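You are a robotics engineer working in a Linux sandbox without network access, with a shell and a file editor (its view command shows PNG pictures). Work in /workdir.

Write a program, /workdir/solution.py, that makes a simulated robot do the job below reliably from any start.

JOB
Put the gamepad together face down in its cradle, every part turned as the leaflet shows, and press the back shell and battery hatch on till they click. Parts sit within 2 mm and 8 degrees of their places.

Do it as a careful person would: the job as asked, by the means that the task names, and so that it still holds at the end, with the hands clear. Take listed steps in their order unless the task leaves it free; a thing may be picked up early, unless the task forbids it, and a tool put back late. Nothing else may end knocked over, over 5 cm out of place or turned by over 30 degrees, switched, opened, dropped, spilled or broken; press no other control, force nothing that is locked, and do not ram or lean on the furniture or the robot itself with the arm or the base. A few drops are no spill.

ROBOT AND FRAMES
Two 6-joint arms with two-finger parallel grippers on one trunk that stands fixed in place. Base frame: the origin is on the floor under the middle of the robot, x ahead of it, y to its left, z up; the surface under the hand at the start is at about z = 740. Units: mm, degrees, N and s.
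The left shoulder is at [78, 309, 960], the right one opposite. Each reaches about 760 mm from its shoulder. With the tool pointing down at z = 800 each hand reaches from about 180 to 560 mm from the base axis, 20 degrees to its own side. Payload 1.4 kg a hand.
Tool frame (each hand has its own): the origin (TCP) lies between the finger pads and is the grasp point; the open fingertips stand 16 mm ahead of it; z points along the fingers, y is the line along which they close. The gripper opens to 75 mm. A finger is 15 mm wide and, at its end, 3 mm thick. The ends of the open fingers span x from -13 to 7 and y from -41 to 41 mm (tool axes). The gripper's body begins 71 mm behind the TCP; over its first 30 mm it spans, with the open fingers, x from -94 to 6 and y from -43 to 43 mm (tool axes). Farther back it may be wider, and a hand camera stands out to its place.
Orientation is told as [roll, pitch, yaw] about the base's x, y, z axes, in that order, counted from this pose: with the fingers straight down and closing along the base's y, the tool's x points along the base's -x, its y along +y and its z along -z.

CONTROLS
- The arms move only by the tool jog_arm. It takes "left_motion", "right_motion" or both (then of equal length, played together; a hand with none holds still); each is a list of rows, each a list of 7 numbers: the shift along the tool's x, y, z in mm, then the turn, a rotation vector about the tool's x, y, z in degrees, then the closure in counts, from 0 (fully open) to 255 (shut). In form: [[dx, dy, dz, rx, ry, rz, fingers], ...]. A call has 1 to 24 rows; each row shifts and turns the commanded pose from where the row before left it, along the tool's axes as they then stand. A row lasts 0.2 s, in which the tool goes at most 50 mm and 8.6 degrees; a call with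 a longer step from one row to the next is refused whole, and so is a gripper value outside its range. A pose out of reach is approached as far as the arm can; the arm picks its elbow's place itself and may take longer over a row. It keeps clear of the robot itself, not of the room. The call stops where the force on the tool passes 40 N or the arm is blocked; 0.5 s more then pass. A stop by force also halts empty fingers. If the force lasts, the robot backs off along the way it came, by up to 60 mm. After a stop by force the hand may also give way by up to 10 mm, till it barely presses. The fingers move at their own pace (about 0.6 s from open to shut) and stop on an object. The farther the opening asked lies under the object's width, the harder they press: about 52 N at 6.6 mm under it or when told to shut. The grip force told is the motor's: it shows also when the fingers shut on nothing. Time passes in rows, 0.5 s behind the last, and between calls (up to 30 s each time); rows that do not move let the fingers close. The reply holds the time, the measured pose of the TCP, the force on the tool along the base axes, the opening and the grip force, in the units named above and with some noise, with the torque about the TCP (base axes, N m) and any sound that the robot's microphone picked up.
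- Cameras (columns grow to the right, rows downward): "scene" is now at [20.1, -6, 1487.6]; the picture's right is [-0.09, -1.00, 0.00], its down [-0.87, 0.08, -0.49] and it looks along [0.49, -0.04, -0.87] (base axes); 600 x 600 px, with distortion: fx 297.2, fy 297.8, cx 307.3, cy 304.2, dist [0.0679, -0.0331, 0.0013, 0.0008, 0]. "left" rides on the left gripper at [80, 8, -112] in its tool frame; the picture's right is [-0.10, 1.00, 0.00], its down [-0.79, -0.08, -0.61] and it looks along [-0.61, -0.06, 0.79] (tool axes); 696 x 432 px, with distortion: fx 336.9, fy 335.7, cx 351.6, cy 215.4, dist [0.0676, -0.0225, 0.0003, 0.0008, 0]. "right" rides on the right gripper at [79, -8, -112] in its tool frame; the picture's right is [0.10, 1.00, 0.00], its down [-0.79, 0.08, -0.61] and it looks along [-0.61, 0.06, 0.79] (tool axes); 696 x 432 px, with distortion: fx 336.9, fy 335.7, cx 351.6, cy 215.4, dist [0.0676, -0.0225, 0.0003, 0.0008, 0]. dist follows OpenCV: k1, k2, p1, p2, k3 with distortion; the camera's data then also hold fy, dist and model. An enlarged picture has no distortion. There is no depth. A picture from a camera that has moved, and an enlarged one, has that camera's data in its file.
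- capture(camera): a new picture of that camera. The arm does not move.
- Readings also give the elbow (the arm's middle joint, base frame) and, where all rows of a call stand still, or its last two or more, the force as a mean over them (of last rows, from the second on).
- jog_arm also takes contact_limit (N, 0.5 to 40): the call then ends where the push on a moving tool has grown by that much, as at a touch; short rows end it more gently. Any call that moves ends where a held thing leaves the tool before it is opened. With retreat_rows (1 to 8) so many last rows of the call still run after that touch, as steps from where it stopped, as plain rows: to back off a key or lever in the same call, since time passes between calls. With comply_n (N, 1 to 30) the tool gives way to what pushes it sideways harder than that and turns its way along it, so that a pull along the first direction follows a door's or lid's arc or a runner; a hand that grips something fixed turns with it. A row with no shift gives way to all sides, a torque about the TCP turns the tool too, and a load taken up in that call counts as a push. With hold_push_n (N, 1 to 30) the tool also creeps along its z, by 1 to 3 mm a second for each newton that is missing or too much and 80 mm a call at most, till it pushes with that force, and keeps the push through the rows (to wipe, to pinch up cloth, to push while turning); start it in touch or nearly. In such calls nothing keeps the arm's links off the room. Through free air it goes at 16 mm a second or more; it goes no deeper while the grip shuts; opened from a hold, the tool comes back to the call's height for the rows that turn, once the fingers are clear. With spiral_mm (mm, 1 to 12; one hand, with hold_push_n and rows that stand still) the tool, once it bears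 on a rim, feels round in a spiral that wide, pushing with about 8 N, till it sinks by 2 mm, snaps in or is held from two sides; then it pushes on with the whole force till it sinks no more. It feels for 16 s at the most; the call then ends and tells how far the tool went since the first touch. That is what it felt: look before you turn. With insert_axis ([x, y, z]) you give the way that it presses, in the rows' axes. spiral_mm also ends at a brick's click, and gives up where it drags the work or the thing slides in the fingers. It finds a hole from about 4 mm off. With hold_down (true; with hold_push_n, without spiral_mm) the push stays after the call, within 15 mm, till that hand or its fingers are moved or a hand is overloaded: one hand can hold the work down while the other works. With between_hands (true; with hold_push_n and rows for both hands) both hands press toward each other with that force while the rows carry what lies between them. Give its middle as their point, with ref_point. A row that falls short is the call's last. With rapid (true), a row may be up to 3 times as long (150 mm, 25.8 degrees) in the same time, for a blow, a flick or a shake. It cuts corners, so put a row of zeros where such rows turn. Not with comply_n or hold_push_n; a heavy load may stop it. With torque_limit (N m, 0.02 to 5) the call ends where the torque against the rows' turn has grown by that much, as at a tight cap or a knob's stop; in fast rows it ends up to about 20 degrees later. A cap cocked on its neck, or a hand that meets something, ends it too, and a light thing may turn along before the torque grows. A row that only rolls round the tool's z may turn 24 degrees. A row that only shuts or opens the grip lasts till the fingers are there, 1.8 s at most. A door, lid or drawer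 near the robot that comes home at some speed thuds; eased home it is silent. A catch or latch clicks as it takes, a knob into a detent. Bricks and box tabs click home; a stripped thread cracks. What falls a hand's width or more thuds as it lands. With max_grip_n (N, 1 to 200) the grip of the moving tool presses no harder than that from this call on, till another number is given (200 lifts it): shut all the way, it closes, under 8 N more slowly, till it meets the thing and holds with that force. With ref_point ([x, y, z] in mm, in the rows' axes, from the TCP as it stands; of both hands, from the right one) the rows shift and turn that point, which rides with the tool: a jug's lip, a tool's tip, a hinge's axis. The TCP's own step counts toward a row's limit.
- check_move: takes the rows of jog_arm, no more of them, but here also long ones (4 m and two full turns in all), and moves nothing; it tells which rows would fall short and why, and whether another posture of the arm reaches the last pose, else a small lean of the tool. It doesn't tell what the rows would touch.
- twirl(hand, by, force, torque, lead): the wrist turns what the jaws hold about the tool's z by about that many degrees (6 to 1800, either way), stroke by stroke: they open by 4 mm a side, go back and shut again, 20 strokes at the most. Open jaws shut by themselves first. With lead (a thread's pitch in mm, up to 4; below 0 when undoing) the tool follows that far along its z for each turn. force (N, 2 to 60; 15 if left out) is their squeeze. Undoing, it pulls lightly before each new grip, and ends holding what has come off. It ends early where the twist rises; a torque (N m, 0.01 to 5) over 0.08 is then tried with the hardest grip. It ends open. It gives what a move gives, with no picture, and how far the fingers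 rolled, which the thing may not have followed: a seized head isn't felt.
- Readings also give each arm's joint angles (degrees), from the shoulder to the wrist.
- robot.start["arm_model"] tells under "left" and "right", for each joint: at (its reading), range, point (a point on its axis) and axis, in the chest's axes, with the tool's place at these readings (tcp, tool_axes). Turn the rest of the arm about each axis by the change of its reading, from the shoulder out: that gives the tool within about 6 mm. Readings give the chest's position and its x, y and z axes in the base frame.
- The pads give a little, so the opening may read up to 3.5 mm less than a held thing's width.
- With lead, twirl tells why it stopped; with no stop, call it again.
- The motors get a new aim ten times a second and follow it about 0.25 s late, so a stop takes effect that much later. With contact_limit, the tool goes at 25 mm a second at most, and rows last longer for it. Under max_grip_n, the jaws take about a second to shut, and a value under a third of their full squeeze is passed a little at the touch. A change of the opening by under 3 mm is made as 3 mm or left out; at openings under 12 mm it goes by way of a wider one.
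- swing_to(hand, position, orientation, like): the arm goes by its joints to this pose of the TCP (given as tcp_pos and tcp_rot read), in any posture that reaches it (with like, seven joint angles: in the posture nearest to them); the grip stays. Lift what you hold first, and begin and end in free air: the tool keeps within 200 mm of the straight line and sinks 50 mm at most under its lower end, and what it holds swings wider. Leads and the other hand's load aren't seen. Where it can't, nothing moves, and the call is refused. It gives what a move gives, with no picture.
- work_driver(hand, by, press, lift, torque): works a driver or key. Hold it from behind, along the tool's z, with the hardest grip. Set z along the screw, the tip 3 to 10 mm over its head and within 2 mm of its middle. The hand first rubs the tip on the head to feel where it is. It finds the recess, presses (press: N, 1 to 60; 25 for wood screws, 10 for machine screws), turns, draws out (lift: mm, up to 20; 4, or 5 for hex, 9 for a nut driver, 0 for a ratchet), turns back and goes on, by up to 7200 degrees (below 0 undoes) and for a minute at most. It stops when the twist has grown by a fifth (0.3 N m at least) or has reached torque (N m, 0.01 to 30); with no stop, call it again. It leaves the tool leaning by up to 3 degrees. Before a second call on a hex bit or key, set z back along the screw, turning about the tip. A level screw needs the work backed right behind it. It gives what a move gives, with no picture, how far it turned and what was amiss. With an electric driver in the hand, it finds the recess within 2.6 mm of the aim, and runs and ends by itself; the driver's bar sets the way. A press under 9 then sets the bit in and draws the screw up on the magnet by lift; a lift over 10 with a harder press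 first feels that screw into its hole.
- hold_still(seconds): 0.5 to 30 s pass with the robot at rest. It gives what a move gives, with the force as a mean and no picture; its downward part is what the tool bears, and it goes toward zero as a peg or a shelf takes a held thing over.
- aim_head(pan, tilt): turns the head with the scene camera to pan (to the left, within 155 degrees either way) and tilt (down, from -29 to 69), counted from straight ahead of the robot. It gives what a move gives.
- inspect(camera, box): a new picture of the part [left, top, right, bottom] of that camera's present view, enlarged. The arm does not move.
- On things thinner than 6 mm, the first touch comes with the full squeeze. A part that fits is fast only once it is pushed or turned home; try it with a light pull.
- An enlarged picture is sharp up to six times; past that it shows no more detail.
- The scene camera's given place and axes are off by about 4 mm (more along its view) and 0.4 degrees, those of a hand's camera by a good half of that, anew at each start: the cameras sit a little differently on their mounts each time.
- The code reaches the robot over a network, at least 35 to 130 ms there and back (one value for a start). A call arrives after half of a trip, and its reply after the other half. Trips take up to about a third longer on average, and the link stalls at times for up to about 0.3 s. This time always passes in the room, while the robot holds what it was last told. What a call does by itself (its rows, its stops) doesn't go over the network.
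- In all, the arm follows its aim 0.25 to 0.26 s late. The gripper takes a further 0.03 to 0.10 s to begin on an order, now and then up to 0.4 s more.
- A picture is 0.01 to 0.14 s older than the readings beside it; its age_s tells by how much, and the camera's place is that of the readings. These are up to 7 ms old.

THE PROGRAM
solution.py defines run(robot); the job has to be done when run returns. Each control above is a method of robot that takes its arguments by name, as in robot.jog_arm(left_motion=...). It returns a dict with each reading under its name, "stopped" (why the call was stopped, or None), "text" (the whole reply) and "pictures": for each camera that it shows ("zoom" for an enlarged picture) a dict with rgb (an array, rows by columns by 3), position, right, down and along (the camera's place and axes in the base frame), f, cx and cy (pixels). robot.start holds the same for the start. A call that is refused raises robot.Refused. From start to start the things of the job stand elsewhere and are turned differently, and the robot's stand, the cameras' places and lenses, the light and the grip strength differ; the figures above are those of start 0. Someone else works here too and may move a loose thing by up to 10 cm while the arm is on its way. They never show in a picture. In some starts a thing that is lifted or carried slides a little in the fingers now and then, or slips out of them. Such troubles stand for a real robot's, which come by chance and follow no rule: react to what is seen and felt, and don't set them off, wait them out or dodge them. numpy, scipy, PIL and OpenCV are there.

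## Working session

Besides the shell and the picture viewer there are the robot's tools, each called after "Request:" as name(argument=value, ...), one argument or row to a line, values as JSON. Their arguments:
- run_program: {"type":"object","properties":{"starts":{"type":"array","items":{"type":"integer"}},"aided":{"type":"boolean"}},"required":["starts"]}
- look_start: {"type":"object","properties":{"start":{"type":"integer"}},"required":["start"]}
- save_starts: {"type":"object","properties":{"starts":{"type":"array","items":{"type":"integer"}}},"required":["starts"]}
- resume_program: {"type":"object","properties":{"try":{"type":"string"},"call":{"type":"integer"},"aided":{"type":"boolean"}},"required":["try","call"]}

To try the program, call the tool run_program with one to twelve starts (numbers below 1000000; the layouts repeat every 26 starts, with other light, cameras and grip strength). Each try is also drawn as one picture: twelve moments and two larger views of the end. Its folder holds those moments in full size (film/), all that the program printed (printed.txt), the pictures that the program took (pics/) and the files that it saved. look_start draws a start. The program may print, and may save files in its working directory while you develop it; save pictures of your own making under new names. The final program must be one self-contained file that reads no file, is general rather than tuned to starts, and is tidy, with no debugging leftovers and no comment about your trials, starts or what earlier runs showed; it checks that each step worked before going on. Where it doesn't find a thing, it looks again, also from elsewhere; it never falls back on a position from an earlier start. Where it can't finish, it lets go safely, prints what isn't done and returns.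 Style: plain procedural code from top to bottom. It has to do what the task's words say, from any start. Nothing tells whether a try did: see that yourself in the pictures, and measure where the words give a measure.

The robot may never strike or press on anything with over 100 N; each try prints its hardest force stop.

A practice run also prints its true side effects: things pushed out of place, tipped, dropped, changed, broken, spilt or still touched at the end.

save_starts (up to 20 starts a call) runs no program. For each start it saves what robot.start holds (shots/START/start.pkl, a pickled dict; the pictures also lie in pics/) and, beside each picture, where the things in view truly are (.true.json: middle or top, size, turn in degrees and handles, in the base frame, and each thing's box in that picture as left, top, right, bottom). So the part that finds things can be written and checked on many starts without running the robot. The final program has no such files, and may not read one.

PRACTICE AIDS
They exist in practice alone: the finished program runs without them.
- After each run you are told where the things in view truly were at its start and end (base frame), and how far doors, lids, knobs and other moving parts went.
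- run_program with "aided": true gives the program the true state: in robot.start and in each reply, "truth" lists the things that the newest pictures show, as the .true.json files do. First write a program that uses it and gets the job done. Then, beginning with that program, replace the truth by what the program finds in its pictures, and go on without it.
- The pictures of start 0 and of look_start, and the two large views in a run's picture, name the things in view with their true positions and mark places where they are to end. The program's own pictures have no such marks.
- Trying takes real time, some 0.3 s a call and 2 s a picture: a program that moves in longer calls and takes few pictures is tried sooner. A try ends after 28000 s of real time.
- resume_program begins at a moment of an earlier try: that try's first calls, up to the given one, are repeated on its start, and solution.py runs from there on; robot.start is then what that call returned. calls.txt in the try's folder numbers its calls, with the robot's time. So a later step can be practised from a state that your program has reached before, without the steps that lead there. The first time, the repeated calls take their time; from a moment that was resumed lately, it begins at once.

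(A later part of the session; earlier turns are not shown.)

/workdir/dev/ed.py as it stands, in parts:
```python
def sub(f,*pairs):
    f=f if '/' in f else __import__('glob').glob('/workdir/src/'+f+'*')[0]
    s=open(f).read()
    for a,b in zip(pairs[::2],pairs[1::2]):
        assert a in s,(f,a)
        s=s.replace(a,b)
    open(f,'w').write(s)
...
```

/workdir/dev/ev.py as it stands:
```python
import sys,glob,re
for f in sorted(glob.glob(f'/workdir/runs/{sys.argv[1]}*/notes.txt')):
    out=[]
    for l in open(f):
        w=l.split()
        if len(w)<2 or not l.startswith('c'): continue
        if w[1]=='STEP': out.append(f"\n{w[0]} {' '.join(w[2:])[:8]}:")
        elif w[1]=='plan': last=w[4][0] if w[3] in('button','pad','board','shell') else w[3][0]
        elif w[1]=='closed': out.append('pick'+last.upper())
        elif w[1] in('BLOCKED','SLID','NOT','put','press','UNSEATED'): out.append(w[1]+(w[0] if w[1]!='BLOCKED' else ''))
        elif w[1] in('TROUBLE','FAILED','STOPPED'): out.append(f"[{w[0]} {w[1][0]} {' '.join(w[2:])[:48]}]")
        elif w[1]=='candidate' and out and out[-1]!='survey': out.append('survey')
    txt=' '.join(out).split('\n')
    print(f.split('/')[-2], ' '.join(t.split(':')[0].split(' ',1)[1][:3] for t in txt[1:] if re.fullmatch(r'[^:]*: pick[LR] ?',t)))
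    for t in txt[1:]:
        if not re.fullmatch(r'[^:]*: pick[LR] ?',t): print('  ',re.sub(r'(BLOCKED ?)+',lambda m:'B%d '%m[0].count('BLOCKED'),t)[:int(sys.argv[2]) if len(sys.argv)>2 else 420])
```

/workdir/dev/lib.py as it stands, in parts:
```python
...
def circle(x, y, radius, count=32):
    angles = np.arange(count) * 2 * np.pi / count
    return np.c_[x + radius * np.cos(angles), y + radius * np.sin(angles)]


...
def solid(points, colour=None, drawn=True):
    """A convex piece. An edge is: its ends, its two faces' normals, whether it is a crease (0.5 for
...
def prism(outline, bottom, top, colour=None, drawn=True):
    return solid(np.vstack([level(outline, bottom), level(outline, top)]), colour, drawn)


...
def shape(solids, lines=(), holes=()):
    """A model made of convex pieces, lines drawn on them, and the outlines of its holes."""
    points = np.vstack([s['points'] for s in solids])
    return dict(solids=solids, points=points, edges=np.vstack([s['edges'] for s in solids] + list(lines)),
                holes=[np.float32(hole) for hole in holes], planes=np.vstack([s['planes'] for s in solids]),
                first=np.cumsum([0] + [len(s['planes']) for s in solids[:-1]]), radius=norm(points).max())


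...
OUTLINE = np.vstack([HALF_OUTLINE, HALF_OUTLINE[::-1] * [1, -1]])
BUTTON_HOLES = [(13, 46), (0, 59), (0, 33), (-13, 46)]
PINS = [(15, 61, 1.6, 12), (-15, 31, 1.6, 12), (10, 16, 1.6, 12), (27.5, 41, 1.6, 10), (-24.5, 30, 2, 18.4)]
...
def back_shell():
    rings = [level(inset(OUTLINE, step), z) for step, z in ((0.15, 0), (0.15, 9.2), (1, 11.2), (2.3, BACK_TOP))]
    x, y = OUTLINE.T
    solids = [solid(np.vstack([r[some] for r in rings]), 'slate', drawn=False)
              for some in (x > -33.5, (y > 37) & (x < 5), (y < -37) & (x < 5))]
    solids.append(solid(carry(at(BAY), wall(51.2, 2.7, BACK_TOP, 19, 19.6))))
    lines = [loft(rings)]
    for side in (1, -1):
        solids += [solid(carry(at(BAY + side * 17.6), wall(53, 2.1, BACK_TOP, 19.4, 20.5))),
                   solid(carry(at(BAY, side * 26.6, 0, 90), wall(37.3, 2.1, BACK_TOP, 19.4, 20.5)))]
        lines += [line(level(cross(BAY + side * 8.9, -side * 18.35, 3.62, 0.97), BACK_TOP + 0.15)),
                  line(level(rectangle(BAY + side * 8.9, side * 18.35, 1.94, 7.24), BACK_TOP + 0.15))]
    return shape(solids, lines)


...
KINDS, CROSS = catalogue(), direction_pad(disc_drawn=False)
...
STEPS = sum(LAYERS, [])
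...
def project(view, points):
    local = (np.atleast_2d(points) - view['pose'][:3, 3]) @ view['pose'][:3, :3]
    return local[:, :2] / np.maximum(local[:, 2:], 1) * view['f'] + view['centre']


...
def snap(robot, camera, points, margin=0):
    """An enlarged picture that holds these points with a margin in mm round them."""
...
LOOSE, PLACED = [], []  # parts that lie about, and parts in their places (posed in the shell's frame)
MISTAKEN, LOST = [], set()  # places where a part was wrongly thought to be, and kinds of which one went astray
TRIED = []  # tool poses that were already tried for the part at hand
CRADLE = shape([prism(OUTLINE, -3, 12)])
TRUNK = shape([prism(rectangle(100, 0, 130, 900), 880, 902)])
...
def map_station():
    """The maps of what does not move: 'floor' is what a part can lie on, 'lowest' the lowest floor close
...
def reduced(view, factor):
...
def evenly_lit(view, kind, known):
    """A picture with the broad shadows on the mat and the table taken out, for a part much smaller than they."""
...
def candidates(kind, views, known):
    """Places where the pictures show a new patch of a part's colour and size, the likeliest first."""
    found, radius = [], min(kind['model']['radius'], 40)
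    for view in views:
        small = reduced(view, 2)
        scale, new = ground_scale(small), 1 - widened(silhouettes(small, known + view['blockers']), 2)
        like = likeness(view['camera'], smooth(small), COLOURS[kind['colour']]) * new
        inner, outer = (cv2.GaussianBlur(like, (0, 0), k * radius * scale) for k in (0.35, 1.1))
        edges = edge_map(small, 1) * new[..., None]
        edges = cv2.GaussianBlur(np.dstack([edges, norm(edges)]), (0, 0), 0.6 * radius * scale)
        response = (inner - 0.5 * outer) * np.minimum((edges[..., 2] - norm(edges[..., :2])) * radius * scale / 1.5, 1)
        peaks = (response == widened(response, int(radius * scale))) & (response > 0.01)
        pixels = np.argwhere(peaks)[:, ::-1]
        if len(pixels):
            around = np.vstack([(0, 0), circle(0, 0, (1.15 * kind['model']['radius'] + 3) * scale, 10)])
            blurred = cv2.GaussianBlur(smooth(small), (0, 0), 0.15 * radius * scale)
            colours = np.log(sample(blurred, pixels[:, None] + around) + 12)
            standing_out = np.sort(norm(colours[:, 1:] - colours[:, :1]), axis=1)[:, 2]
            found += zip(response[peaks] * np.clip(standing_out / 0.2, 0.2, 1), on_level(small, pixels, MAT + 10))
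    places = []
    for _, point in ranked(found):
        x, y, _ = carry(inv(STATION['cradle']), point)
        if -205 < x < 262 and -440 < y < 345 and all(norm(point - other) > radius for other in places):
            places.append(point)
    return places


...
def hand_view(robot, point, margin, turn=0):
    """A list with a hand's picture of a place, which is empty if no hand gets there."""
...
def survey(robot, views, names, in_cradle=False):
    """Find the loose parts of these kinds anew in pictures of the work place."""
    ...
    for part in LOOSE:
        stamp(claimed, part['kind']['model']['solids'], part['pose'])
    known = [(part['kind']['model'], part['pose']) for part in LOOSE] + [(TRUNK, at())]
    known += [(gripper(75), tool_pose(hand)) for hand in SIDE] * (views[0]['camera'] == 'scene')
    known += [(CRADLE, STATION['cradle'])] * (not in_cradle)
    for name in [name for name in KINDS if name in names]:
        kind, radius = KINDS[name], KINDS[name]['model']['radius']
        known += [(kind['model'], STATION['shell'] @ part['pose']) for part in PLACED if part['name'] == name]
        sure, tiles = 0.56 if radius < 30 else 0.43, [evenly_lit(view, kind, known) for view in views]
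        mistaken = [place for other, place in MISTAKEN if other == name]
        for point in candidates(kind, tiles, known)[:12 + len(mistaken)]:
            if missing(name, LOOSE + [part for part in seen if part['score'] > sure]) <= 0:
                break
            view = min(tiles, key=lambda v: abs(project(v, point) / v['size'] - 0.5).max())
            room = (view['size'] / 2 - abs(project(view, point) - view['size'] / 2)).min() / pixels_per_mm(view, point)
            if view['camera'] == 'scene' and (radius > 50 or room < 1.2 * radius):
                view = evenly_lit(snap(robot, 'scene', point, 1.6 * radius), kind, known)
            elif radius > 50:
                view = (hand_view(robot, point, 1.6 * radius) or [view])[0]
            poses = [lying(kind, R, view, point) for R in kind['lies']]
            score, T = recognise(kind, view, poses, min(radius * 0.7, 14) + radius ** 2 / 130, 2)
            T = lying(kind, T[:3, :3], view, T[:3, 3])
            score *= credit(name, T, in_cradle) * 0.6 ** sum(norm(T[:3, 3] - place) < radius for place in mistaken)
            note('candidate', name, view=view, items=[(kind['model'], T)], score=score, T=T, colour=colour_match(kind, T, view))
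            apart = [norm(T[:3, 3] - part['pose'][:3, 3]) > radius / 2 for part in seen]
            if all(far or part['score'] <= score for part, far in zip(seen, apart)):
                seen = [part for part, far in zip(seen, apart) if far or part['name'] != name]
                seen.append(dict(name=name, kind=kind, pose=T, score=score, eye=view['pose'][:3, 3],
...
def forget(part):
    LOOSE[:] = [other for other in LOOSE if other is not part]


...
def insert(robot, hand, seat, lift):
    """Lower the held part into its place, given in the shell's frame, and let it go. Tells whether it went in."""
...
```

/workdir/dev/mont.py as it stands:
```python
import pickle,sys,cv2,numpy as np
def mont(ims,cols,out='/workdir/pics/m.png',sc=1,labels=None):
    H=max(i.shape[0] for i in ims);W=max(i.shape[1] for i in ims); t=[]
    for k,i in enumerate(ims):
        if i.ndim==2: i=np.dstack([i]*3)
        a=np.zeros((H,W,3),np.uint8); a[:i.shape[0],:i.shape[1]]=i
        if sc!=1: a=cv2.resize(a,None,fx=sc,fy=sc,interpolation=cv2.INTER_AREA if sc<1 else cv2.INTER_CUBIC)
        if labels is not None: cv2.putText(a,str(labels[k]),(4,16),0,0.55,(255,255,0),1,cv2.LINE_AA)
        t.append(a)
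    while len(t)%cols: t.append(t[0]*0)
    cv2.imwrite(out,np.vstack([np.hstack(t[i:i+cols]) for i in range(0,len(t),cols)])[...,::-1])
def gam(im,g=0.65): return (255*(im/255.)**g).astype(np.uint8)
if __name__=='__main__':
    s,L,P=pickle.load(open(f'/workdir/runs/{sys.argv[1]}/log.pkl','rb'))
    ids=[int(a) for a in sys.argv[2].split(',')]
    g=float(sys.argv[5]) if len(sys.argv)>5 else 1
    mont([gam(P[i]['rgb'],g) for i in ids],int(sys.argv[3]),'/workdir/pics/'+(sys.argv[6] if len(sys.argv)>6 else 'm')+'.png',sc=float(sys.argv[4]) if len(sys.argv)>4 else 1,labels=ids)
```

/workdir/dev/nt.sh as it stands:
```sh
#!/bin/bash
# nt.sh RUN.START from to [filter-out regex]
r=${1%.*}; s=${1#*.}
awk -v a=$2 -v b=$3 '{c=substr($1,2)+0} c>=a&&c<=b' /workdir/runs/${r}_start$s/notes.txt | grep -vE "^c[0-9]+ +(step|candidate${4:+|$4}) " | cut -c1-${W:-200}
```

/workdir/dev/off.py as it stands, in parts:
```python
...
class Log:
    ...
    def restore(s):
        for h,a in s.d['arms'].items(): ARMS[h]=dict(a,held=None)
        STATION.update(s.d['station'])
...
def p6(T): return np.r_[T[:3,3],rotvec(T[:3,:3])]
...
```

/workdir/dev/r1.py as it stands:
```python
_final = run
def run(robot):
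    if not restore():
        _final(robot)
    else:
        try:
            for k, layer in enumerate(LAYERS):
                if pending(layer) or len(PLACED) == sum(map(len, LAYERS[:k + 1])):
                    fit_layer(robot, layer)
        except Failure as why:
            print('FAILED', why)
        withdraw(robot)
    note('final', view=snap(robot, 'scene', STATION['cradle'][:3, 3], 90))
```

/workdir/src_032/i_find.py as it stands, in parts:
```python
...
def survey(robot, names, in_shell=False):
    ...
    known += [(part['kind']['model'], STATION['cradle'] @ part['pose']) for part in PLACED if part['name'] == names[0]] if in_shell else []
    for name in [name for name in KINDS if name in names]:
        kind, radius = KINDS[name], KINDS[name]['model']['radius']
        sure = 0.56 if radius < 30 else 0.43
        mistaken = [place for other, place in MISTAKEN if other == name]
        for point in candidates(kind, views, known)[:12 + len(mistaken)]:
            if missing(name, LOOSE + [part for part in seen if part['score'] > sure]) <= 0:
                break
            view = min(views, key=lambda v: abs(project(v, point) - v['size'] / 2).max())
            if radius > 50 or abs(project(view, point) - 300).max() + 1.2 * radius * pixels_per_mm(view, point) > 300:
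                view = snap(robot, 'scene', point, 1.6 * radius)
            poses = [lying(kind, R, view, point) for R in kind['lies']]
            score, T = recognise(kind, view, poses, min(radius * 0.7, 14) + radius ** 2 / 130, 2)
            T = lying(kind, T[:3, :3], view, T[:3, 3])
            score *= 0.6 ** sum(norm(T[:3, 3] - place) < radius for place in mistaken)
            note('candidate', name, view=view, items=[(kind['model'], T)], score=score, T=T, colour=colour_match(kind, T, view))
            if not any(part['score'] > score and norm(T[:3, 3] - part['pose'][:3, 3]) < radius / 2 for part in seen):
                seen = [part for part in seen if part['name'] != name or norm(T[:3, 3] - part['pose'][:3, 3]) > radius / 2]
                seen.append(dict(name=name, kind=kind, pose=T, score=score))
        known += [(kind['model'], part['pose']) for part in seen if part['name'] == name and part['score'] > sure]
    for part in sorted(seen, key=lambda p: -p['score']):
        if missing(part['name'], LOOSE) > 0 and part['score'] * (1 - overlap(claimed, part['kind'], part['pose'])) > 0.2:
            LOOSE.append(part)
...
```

```bash
cd /workdir; ls -d runs/049*; for d in runs/049_start*; do echo $d $(ls $d | grep -v '^ck_' | tr '\n' ' ') calls=$(cat $d/calls.txt 2>/dev/null | wc -l); done; df -h /workdir /tmp | cat; free -m; du -sh runs; python3 dev/ev.py 049 150 2>&1 | cut -c1-170 | head -90
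```

```text
runs/049_start52
runs/049_start60
runs/049_start61
runs/049_start62
runs/049_start63
runs/049_start64
runs/049_start65
runs/049_start66
runs/049_start52 notes.txt pics printed.txt solution.py calls=0
runs/049_start60 calls.txt film film.png log.pkl notes.txt pics printed.txt solution.py calls=933
runs/049_start61 notes.txt pics printed.txt solution.py calls=0
runs/049_start62 notes.txt pics printed.txt solution.py calls=0
runs/049_start63 notes.txt pics printed.txt solution.py calls=0
runs/049_start64 notes.txt pics printed.txt solution.py calls=0
runs/049_start65 calls.txt film film.png log.pkl notes.txt pics printed.txt solution.py calls=1793
runs/049_start66 calls.txt film film.png log.pkl notes.txt pics printed.txt solution.py calls=860
Filesystem      Size  Used Avail Use% Mounted on
/dev/vda        252G   12G   70G  15% /
/dev/vda        252G   12G   70G  15% /
               total        used        free      shared  buff/cache   available
Mem:            3984         325        3699          13         168        3659
Swap:              0           0           0
9.8G	runs
049_start52 
049_start60 yel pur men men whi dir sho sho lar lar sma mot cir cel cel
   c138 green bu: [c156 T the fingers met something on their way to the gr] pickL 
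   c186 red butt: pickL [c206 T the fingers did not close on the red button] pickL NOTc234 putc234 pickR NOTc262 putc262 pickL 
   c645 motor: pickR NOTc664 putc664 pickL 
   c773 back she: pickR pressc806 
   c883 hatch: pickL pressc921
049_start61 
049_start62 
049_start63 
049_start64 
049_start65 gre red pur dir sho lar mot mot cir cel cel
   c112 yellow b: pickR B6 NOTc206 putc206 pickR 
   c364 menu but: survey pickL 
   c459 menu but: survey [c645 T no grasp reaches the menu button] survey [c827 T no grasp reaches the menu button] survey [c1002 T no grasp reaches the 
   c1148 white bu: pickL SLIDc1164 B3 
   c1287 shoulder: pickL NOTc1305 putc1305 pickR 
   c1394 large pa: pickL NOTc1408 putc1408 pickR 
   c1449 small pa: pickL B1 
   c1592 back she: pickR pressc1623 NOTc1637 pickR pressc1672 
   c1749 hatch: pickR pressc1782
049_start66 yel gre pur men men dir sho sho lar lar sma mot mot cir cel cel
   c166 red butt: pickR NOTc185 putc185 pickL NOTc212 putc212 pickL 
   c342 white bu: pickL B1 
   c707 back she: pickR pressc740 
   c818 hatch: pickR pressc847
```

```bash
cd /workdir; for s in 52 61 62 63 64; do d=runs/049_start$s; echo "== $s: pics $(ls $d/pics/*.png | wc -l) printed: $(head -c 300 $d/printed.txt)"; stat -c '%y' $d/notes.txt; tail -2 $d/notes.txt | cut -c1-150; done; for s in 60 65 66; do stat -c '%y %n' runs/049_start$s/log.pkl; done; dmesg 2>/dev/null | grep -i -E "oom|killed" | tail -8; grep -E "TROUBLE|STEP|examine|LOOSE" runs/049_start65/notes.txt | awk -F' ' '{c=substr($1,2)+0} c>=455 && c<=1150' | cut -c1-200
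```

```text
== 52: pics 52 printed: 
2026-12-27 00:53:08.600938608 +0000
c106 candidate motor score=0.25 T=[349.11 -374.92 759.09 -1.79 -125.66 126.76] colour=0.34
c106 candidate motor score=0.14 T=[354.8 150.27 758.25 -179.56 2.21 -3.69] colour=0.03
== 61: pics 53 printed: 
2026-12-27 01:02:57.464912162 +0000
c112 candidate motor score=0.30 T=[522.42 -226.09 759.16 94.85 0.05 0.9] colour=0.35
c112 candidate motor score=0.29 T=[632.28 -226.66 759.14 91.7 4.3 2.22] colour=0.48
== 62: pics 52 printed: 
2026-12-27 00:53:09.408938571 +0000
c107 candidate menu button score=0.57 T=[558.53 -198.32 756.11 -0.03 0.31 17.94] colour=0.84
c107 candidate yellow button score=0.64 T=[671.39 284.73 757.1 -0.52 0.69 -1.18] colour=0.81
== 63: pics 52 printed: 
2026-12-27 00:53:09.456938569 +0000
c108 candidate cell #36 score=0.74 T=[441.97 -176.91 760.34 18.54 10.24 -176.39] colour=0.84
c108 candidate direction pad score=0.64 T=[432.33 265.21 757.14 -0.6 0.44 73.48] colour=0.87
== 64: pics 52 printed: 
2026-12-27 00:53:09.708938558 +0000
c108 candidate cell #37 score=0.71 T=[430.53 -77.19 758.97 0.4 0.53 0.27] colour=0.81
c108 candidate direction pad score=0.61 T=[575.7 191.11 757.11 -0.09 0.54 50.62] colour=0.85
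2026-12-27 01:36:36.336821497 +0000 runs/049_start60/log.pkl
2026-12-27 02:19:16.024706544 +0000 runs/049_start65/log.pkl
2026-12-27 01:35:05.260825587 +0000 runs/049_start66/log.pkl
c459 STEP menu button
c463 examine menu button #153 score=0.38 off=[5.55 -6.94 1.37 52.95 84.13 75.05] T=[693.51 -138.05 747.49 60.23 81.82 81.85] up=[0 1 0]
c465 examine menu button #154 score=0.28 off=[-14.46 -27.25 -1.26 20.47 -61.37 -95.42] T=[679.05 -165.3 746.23 52.44 -32.03 34.93] up=[0.67 0.55 0.49]
c524 examine menu button #182 score=0.29 off=[1.19 -2.49 -0.15 0.99 -2.54 -179.97] T=[293.82 -391.52 745.96 -1.5 -0.77 -0.1] up=[0.01 -0.03 1]
c526 examine menu button #183 score=0.23 off=[1.2 6.57 0.88 4.04 1.99 1.37] T=[293.84 -382.47 746.98 -3.32 6.1 -178.6] up=[0.04 -0.07 1]
c578 examine menu button #208 score=0.35 off=[-6.99 1.05 -1.73 13.8 90.75 9.95] T=[398.23 -430.89 755.97 -118.94 -119.27 -11.93] up=[0.24 -0.04 -0.97]
c580 examine menu button #209 score=0.30 off=[11.56 -6.85 -5.74 -0.21 173.58 19.12] T=[409.79 -437.74 750.23 -3.29 -1.7 89.55] up=[-0.02 -0.06 1]
c633 examine menu button #234 score=0.29 off=[-0.22 15.16 0.19 63.73 -157.52 -10.85] T=[215.54 -30.51 746.35 1.32 -169.15 -3.61] up=[0.19 0.04 -0.98]
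c637 examine menu button #235 score=0.25 off=[9.92 -6.29 3.99 123.29 50.58 26] T=[225.68 -51.97 750.15 140.43 1.67 45.52] up=[0.53 0.52 -0.67]
c642 examine menu button #236 score=0.34 off=[5.54 1.36 1.84 -1.74 20.95 4.72] T=[699.05 -136.7 749.33 74.2 101.03 75.16] up=[0.09 0.93 -0.35]
c645 examine menu button #237 score=0.35 off=[13.36 4.36 0.22 7.08 -15.01 3.68] T=[712.41 -132.34 749.54 61.93 90.17 89.97] up=[0.1 0.99 -0.06]
c645 TROUBLE no grasp reaches the menu button
c650 examine menu button #238 score=0.38 off=[9.07 10.06 -0.92 4.32 5.6 12.97] T=[721.48 -122.29 748.62 60.95 101.21 100.91] up=[0.21 0.97 -0.1]
c652 examine menu button #239 score=0.27 off=[-27.46 -6.22 -1.16 48.19 68.84 -52.74] T=[694.02 -128.5 747.46 -157.43 -23.13 -61.2] up=[0.68 -0.06 -0.73]
c713 examine menu button #268 score=0.28 off=[16.78 -2.16 -0.96 -0.87 -4.56 -38.53] T=[449.73 -442.53 745.18 -5.3 -2.2 89.02] up=[-0.03 -0.08 1]
c715 examine menu button #269 score=0.21 off=[-6.64 11.66 1.16 25.18 101.96 -76.35] T=[426.31 -428.71 747.3 91.83 19.84 18.67] up=[-0 1 -0.06]
c767 examine menu button #294 score=0.36 off=[-4.91 17.24 -0.29 41.58 -44.75 6.65] T=[575.56 -414.07 757.51 56.98 16.43 112.92] up=[0.53 0.54 0.65]
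c769 examine menu button #295 score=0.31 off=[-5.81 17.29 -0.71 57.24 118.19 -13.39] T=[569.75 -396.79 756.8 179.7 10.21 0.01] up=[0 0 -1]
c823 examine menu button #320 score=0.25 off=[8.24 -11.92 4.15 121.02 49.52 27.54] T=[224.87 -157.17 750.33 135.97 0.16 49.5] up=[0.58 0.54 -0.6]
c827 examine menu button #321 score=0.24 off=[8.81 -8.55 3.87 124.07 51.73 27.74] T=[225.44 -153.8 750.04 139.76 1.1 48.32] up=[0.57 0.51 -0.65]
c827 TROUBLE no grasp reaches the menu button
c831 examine menu button #322 score=0.30 off=[-27.92 0.09 -1.26 49.42 65.58 -58.36] T=[693.56 -122.19 747.36 -162.29 -17.87 -62.64] up=[0.67 -0.01 -0.74]
c833 examine menu button #323 score=0.42 off=[10.83 -8.5 -1.82 -45.71 70.76 -12.21] T=[732.31 -130.79 746.8 112.2 140.74 -0] up=[-0 0 -1]
c892 examine menu button #351 score=0.39 off=[7.15 13.8 -0.68 7.59 88.34 2.57] T=[587.66 -418.24 757.13 -124.06 -126.59 -5.26] up=[0.07 0.01 -1]
c894 examine menu button #352 score=0.30 off=[-4.2 -16.07 -1.51 -0.51 1.68 -0.4] T=[583.46 -434.31 755.61 -124.03 -125.54 -2.88] up=[0.07 -0.02 -1]
c946 examine menu button #377 score=0.27 off=[1.77 3.28 -0.28 95.72 -53.69 -92.89] T=[582.92 -428.19 757.49 94.98 -94.33 49.41] up=[0.81 -0.01 -0.58]
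c948 examine menu button #378 score=0.28 off=[1.86 -2.9 -8.19 37.39 85.29 31.6] T=[583.01 -434.37 749.58 -102.24 -102.96 -40.05] up=[0.67 0.01 -0.74]
c1000 examine menu button #403 score=0.25 off=[8.66 -13.1 -0.29 -3.07 -4.08 -0.83] T=[228.38 -233.42 745.86 -3.56 -2.17 -0.78] up=[0.04 -0.06 1]
c1002 examine menu button #404 score=0.22 off=[6.29 -7.83 3.85 -144.78 0.42 -42.36] T=[226.01 -228.16 750.01 -144.51 1.41 -44.81] up=[0.53 -0.46 -0.71]
c1002 TROUBLE no grasp reaches the menu button
c1006 examine menu button #405 score=0.39 off=[24.38 8.12 0.68 23.32 -86.94 3.32] T=[756.69 -122.66 747.49 60.34 81.69 81.72] up=[0 1 0]
c1008 examine menu button #406 score=0.37 off=[43.58 0.87 0 -0.01 -0.01 5.35] T=[800.27 -121.79 747.49 57.16 85.48 85.5] up=[0 1 0]
c1070 examine menu button #435 score=0.51 off=[1.65 1.2 -0.04 0.6 0.66 0.04] T=[348.28 -81.07 754.48 121.49 -11.69 121.5] up=[1 0 0]
c1074 examine menu button #436 score=0.62 off=[-0.57 -0.42 0.01 0 0.01 0.21] T=[347.71 -81.49 754.48 121.63 -11.48 121.61] up=[1 0 -0]
c1093 examine menu button #440 score=0.46 off=[-0.81 -0.16 -1.33 -1 1.18 -0.35] T=[345.32 -75.35 754.48 -35.61 -84.8 -35.6] up=[1 -0 -0]
c1096 examine menu button #441 score=0.49 off=[-0.5 0.13 -0 0.03 0.03 0.33] T=[344.82 -75.22 754.47 -35.34 -84.84 -35.36] up=[1 -0 0]
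c1117 examine menu button #445 score=0.51 off=[-1.44 -0.73 0.39 -1.79 -1.86 -0.17] T=[349.69 -228.83 756.1 -0 0.01 134.84] up=[-0 0 1]
c1120 examine menu button #446 score=0.53 off=[-0.45 0.24 -0 0.02 0.02 0.95] T=[349.24 -228.59 756.1 0.03 -0 135.79] up=[0 0 1]
c1148 STEP white button
```

```bash
cd /workdir/dev; cat > t46.py <<'E'
from off import *
import resource, lib
L=Log('049_start65'); L.restore(); map_station()
print('base',resource.getrusage(0).ru_maxrss//1024)
V=[L[i] for i in range(23,47)]
lib.hand_view=lambda *a,**k: []
t=time.time(); survey(None,V,list(KINDS)); print('peak',resource.getrusage(0).ru_maxrss//1024,time.time()-t)
for p in LOOSE:
    if p['name']=='menu button' or p['score']<0.5: print(p['name'],round(p['score'],2),p6(p['pose']))
E
python3 t46.py; grep -E "candidate menu" ../runs/049_start65/notes.txt | awk '{print $1,$4,$5,$6}' | sed 's/score=//; s/T=\[//' | awk '{k=$1; if(k!=l) printf "\n%s:",k; l=k; printf " %s(%d,%d)",$2,$3,$4}' | head -8; grep -E "examine menu|STEP menu" ../runs/049_start65/notes.txt | head -8 | cut -c1-170; python3 - <<'E'
from off import *
L=Log('049_start65')
ids=[n for n in range(155,182) if 'tool' in L.views[n] and (abs(project(L.views[n],[348,-81,757])/L.views[n]['size']-0.5)<0.5).all()]
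ims=[]
for n in ids+[435]:
    v=L[n]; im=gam(v['rgb'],0.8); u=project(v,[348,-81,757])[0]; cv2.circle(im,(int(u[0]),int(u[1])),40,(255,0,0),1); ims.append(im)
mont(ims,3,sc=0.62,labels=ids+[435])
E
```

```text
base 138
peak 620 37.476359844207764
menu button 0.76 [439.85  99.35 757.96   0.27   0.27  71.05]
menu button 0.74 [304.26 -30.5  756.17  -1.04   0.61   6.93]
purple button 0.43 [572.27 -17.86 757.06   0.1   -0.2    2.4 ]

c112: button(0,393) button(0,439) button(0,304)
c427: button(0,439) button(0,390) button(0,579) button(0,576) button(0,403) button(0,335) button(0,334) button(0,292) button(0,687) button(0,655) button(0,449) button(0,596) button(0,294)
c522: button(0,592) button(0,392) button(0,405) button(0,576) button(0,578) button(0,339) button(0,292) button(0,693) button(0,336) button(0,655) button(0,449) button(0,596) button(0,294) button(0,595)
c576: button(0,596) button(0,391) button(0,405) button(0,579) button(0,292) button(0,336) button(0,689) button(0,337) button(0,683) button(0,449) button(0,593) button(0,290) button(0,430) button(0,655) button(0,595)
c630: button(0,571) button(0,597) button(0,215) button(0,339) button(0,678) button(0,432) button(0,293) button(0,406) button(0,660) button(0,216) button(0,219) button(0,579) button(0,673) button(0,390) button(0,297) button(0,338)
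c711: button(0,391) button(0,579) button(0,576) button(0,405) button(0,668) button(0,336) button(0,292) button(0,334) button(0,432) button(0,602) button(0,445) button(0,596) button(0,596) button(0,294) button(0,599) button(0,395) button(0,294) button(0,219)
c765: button(0,578) button(0,408) button(0,669) button(0,389) button(0,292) button(0,339) button(0,337) button(0,430) button(0,447) button(0,596) button(0,595) button(0,290) button(0,588) button(0,395) button(0,297) button(0,294) button(0,219) button(0,580) button(0,595)
c364 STEP menu button
c366 examine menu button #114 score=0.21 off=[-12.96 3.01 -1.76 8.37 -86.22 -6.38] T=[291.3 -27.48 754.41 2.34 -85.82 -1.55] up=[1 0.04 0.07]
c368 examine menu button #115 score=0.28 off=[-6.22 1.56 1.06 -176.44 -10.85 11.22] T=[298.04 -28.94 757.23 -178.26 -0.24 10.51] up=[-0.12 -0.03 -0.99]
c430 examine menu button #144 score=0.72 off=[1.39 -0.88 -1.78 -5.4 3.15 -1.13] T=[441.11 98.91 756.21 -2.05 5.68 69.74] up=[-0.1 0.03 1]
c433 examine menu button #145 score=0.60 off=[2.45 -0.78 -0.11 4.64 -3.28 0.23] T=[443.57 98.13 756.1 -0.01 -0.01 70.03] up=[-0 -0 1]
c459 STEP menu button
c463 examine menu button #153 score=0.38 off=[5.55 -6.94 1.37 52.95 84.13 75.05] T=[693.51 -138.05 747.49 60.23 81.82 81.85] up=[0 1 0]
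c465 examine menu button #154 score=0.28 off=[-14.46 -27.25 -1.26 20.47 -61.37 -95.42] T=[679.05 -165.3 746.23 52.44 -32.03 34.93] up=[0.67 0.55 0.49]
```

View /workdir/pics/m.png

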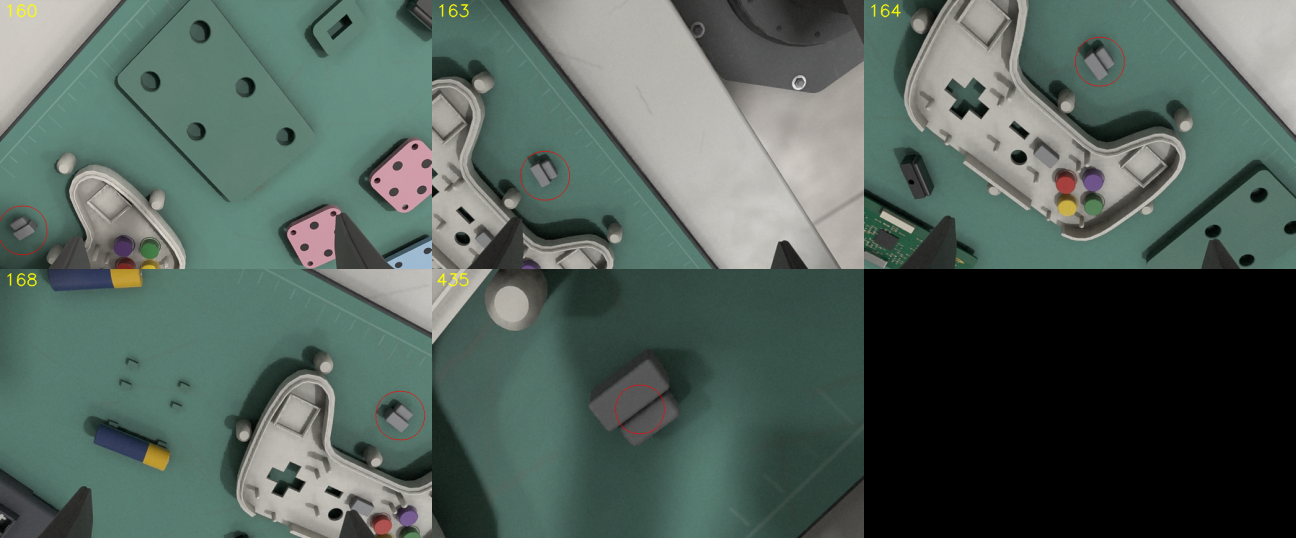

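```bash
cd /workdir; cat > dev/e44.py <<'E'
import sys; sys.path.insert(0,'/workdir/dev')
from ed import *
sub('d2_shell', "BUTTON_HOLES = ", """# Which of the outline's points make up each of its convex pieces: the body and the two handles.
LOBES = [OUTLINE[:, 0] > -33.5] + [(OUTLINE[:, 0] < 5) & (side * OUTLINE[:, 1] > 37) for side in (1, -1)]
BUTTON_HOLES = """)
sub('e_parts', """    x, y = OUTLINE.T
    solids = [solid(np.vstack([r[some] for r in rings]), 'slate', drawn=False)
              for some in (x > -33.5, (y > 37) & (x < 5), (y < -37) & (x < 5))]
""", """    solids = [solid(np.vstack([r[lobe] for r in rings]), 'slate', drawn=False) for lobe in LOBES]
""")
sub('h_map', "CRADLE = shape([prism(OUTLINE, -3, 12)])", "CRADLE = shape([prism(OUTLINE[lobe], -3, 12) for lobe in LOBES])")
sub('i_find', "        small = reduced(view, 2)\n", "        small = reduced(evenly_lit(view, kind, known), 2)\n",
"""        sure, tiles = 0.56 if radius < 30 else 0.43, [evenly_lit(view, kind, known) for view in views]
        mistaken = [place for other, place in MISTAKEN if other == name]
        for point in candidates(kind, tiles, known)""", """        sure, mistaken = 0.56 if radius < 30 else 0.43, [place for other, place in MISTAKEN if other == name]
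        for point in candidates(kind, views, known)""",
"view = min(tiles, key", "view = min(views, key",
"""                view = evenly_lit(snap(robot, 'scene', point, 1.6 * radius), kind, known)
            elif radius > 50:
                view = (hand_view(robot, point, 1.6 * radius) or [view])[0]
""", """                view = snap(robot, 'scene', point, 1.6 * radius)
            elif radius > 50:
                view = (hand_view(robot, point, 1.6 * radius) or [view])[0]
            view = evenly_lit(view, kind, known)
""")
E
python3 dev/e44.py; python3 dev/final.py /tmp/clean.py; dev/build.sh dev/r1.py; cd dev; python3 t46.py; cat > t47.py <<'E'
from off import *
import lib, resource
L=Log('049_start65'); L.restore(); map_station()
lib.hand_view=lambda *a,**k: []
V=[L[i] for i in range(23,47)]
survey(None,V,list(KINDS))
for n in ('yellow button','green button','red button','purple button'):
    p=[p for p in LOOSE if p['name']==n][0]; forget(p); PLACED.append(dict(p,pose=dict(STEPS)[n]))
p=[p for p in LOOSE if p['name']=='menu button'][0]; PLACED.append(dict(p,pose=STEPS[4][1]))
lib.note=lambda *w,**k: print(w[1],round(k['score'],2),p6(k['T']))
survey(None,[L[i] for i in range(155,179)],['menu button'])
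E
python3 t47.py; W=190 ./nt.sh 049.65 1608 1690 | grep -v -E "held|base" | head -40
```

```text
unused globals: set()
2249 lines
base 138
peak 322 41.73215055465698
menu button 0.76 [439.85  99.35 757.96   0.27   0.27  71.05]
menu button 0.74 [304.26 -30.5  756.17  -1.04   0.61   6.93]
purple button 0.43 [572.27 -17.86 757.06   0.1   -0.2    2.4 ]
menu button 0.6 [346.35 -82.85 754.59 121.32 -11.39 120.6 ]
c1609 observed [-0.38 0.53 11.43 0.46 0.32 -0.05]
c1611 observed [0.15 0.22 4.68 0.15 -0.18 -0]
c1615 observed [-0.16 -0.06 3.24 -0 -0.31 -0.06]
c1616 dipped [-0.44 -0.29 1.89 -0.04 -0.26 -0.06]
c1616   sink 1.89
c1617   sink 1.54
c1618   sink 1.49
c1620 observed [-0.42 -0.37 1.31 -0.07 -0.27 -0.11]
c1623 press right cost=4.12 lift=2.85 q=[22.35 34.88 105.73 35.56 80.05 112.25] lean=[10 0]
c1631 pushed 20 tool=[409.06 -84.83 796.17 -120.14 -120.19 -12.97]
c1632 pushed 25 tool=[408.89 -85.1 795.41 -119.35 -119.32 -13.51]
c1633 pushed 30 tool=[407.65 -85.58 791 -118.77 -118.38 -13.25]
c1634 pushed 30 tool=[407.75 -85.58 790.88 -118.66 -118.27 -13.45]
c1636 risen tool=[403.49 -87.39 839.99 -118.3 -117.73 -12.79]
c1637 NOT DONE
c1640   unmoved score=0.55 best=0.55
c1640 examine back shell #587 score=0.55 off=[0.34 1.74 -0.42 1.07 -1.8 0.27] T=[417.95 -80.89 768.89 1.02 -2.06 -0.94] up=[0.04 0.02 1]
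c1640 plan back shell right True cost=1.92 pick=1.19 lift=0.00 width=55.30 q=[28.57 48.33 78.73 50.71 89.62 29.11] lean=[-2.05 1.03]
c1643   unmoved score=0.50 best=0.50
c1643 examine back shell #588 score=0.50 off=[-0.19 -0.03 -0.1 -0.34 1.22 0.08] T=[417.76 -80.92 768.78 0.67 -0.85 -0.86] up=[0.01 0.01 1]
c1643 plan back shell right True cost=1.62 pick=0.89 lift=0.00 width=55.30 q=[28.46 49.67 76.47 52.86 89.33 28.93] lean=[-0.84 0.67]
c1654 before closing #589 off=[0.23 0.24 0.15 -0.1 0.2 -0.57] gap=67.30
c1655 closed 54.70 55.30 force=27.20
c1657 insert back shell cost=4.73 lift=0.00 q=[28.6 50.43 75.36 53.95 90.09 29.44] slant=32.59
c1659 observed [1.77 -0.41 15.45 -0.13 -0.17 -0.04]
c1661 observed [2.47 2.05 8.06 0.36 -0.49 -0.05]
c1664 observed [2.59 1.22 8.35 0.28 -0.63 0.07]
c1665 dipped [0.09 -0.02 1.88 -0.11 0.16 0.07]
c1665   sink 1.88
c1666   sink 1.68
c1667   sink 1.47
c1669 observed [0.07 0.68 1.45 -0.08 0.19 -0.19]
c1672 press right cost=3.97 lift=3.08 q=[22.35 34.85 105.71 35.6 80.05 112.25] lean=[10 0]
c1677 pushed 20 tool=[408.15 -83.67 796.13 -120.64 -121.43 -12.3]
c1678 TEXT ['heard: snap']
c1678 pushed 25 tool=[407.87 -84.26 794.62 -120.36 -121.01 -12.37]
c1680 risen tool=[407.08 -84.54 845.19 -120.14 -120.48 -12.12]
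c1681 SEATED
c1681 STEP cell
c1684   unmoved score=0.79 best=0.79
```

```bash
cd /workdir && ls && ls src dev | head -100 && wc -l solution.py src/*
```

```text
dev
pics
runs
shots
solution.py
src
src_027
src_032
src_034
src_036
src_040
src_042b
src_043
start0
dev:
an1.py
an10.py
an11.py
an12.py
an13.py
an14.py
an15.py
an16.py
an17.py
an18.py
an19.py
an2.py
an20.py
an21.py
an22.py
an23.py
an24.py
an3.py
an4.py
an5.py
an6.py
an8.py
an9.py
ba1.py
ba2.py
ba3.py
base0.py
bf.py
bl.py
build.sh
bund.py
bundle.py
cal.pkl
cal1.py
cal2.py
cal3.py
cal4.py
cal5.py
calC.pkl
cams.py
ck.py
clean_043.py
drift.py
drift2.py
drift3.py
e33.py
e34.py
e35.py
e36.py
e37.py
e38.py
e39.py
e40.py
e41.py
e42.py
e43.py
e44.py
ed.py
ev.py
fin.py
final.py
hook.py
inhole.py
ins.py
j1.py
j2.py
j3.py
j4.py
j5.py
j6.py
j7.py
k1.py
kin0.py
lib.py
lib_old.py
mm.py
mo.py
mont.py
mot.py
mt.py
mt2.py
mv.py
nt.sh
off.py
pa.py
parts.py
parts2.py
parts3.py
picks.py
plot.py
poses7.pkl
pr1.py
pr2.py
pr3.py
pr4.py
r1.py
r10.py
r11.py
r12.py
  2369 solution.py
    72 src/a_geometry.py
   312 src/b_arm.py
   121 src/c_shapes.py
    41 src/d1_hand.py
    43 src/d2_shell.py
   193 src/e_parts.py
   174 src/f_vision.py
   185 src/g_station.py
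   104 src/h_map.py
   272 src/i_find.py
   135 src/j_plan.py
    71 src/k_move.py
   514 src/l_handle.py
    51 src/m_run.py
  4657 total
```

```bash
cd /workdir && dev/build.sh dev/r1.py && cat dev/r1.py && cat src/m_run.py
```

```text
_final = run
def run(robot):
    if not restore():
        _final(robot)
    else:
        try:
            for k, layer in enumerate(LAYERS):
                if pending(layer) or len(PLACED) == sum(map(len, LAYERS[:k + 1])):
                    fit_layer(robot, layer)
        except Failure as why:
            print('FAILED', why)
        withdraw(robot)
    note('final', view=snap(robot, 'scene', STATION['cradle'][:3, 3], 90))
# ---------------------------------------------------------------- the job

def prepare(robot):
    """Find the front shell and calibrate both arms on it. The scene camera is the first to look for it, if it
    is near enough; otherwise, or if that fails, one hand's camera does so, and then the other's."""
    near = norm(STATION['head'][:3, 3] - AHEAD) < 1200
    for scout in ['scene'] * int(near) + list(SIDE):
        with contextlib.suppress(Failure):
            for hand in SIDE:
                ARMS[hand]['correction'] = USUAL_CORRECTION
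                swing(robot, hand, PARKED[hand])
            STATION['scout'] = scout
            STATION['cradle'] = shell_by_hand(robot, scout) if scout in SIDE else shell_from_above(robot)
            for hand in sorted(SIDE, key=lambda hand: hand != scout):
                calibrate(robot, hand)
                swing(robot, hand, PARKED[hand])
            STATION['shell'] = STATION['cradle']
            map_station()
            return
    raise Failure('the front shell was not seen clearly enough')


def withdraw(robot):
    """Lay down whatever is still held, on the mat or else straight below, and take the hands away."""
    for hand in holding():
        try:
            put_down(robot, hand, STATION['shell'] @ dict(STEPS)[ARMS[hand]['held']['name']])
        except Failure:
            recover(robot)
    for hand in holding():
        with contextlib.suppress(Failure):
            glide(robot, hand, [raised(tool_pose(hand), clearance(hand, tool_pose(hand), obstacle_map())[0] + 1)], 5)
            let_go(robot, hand, ARMS[hand]['held'])
    for hand in SIDE if 'fixed' in STATION else []:
        with contextlib.suppress(Failure):
            park(robot, hand)


def run(robot):
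    for record in (ARMS, SOUNDS, STATION, LOOSE, PLACED, MISTAKEN, LOST, TRIED):
        record.clear()
    start_arms(robot)
    start_cameras(robot)
    try:
        prepare(robot)
        survey(robot, usual_views(robot), KINDS)
        for layer in LAYERS:
            fit_layer(robot, layer)
    except (Failure, robot.Refused) as trouble:
        print(f'Stopped: {trouble}. Not fitted: {", ".join(name for name, _ in pending(STEPS))}.')
    withdraw(robot)
```

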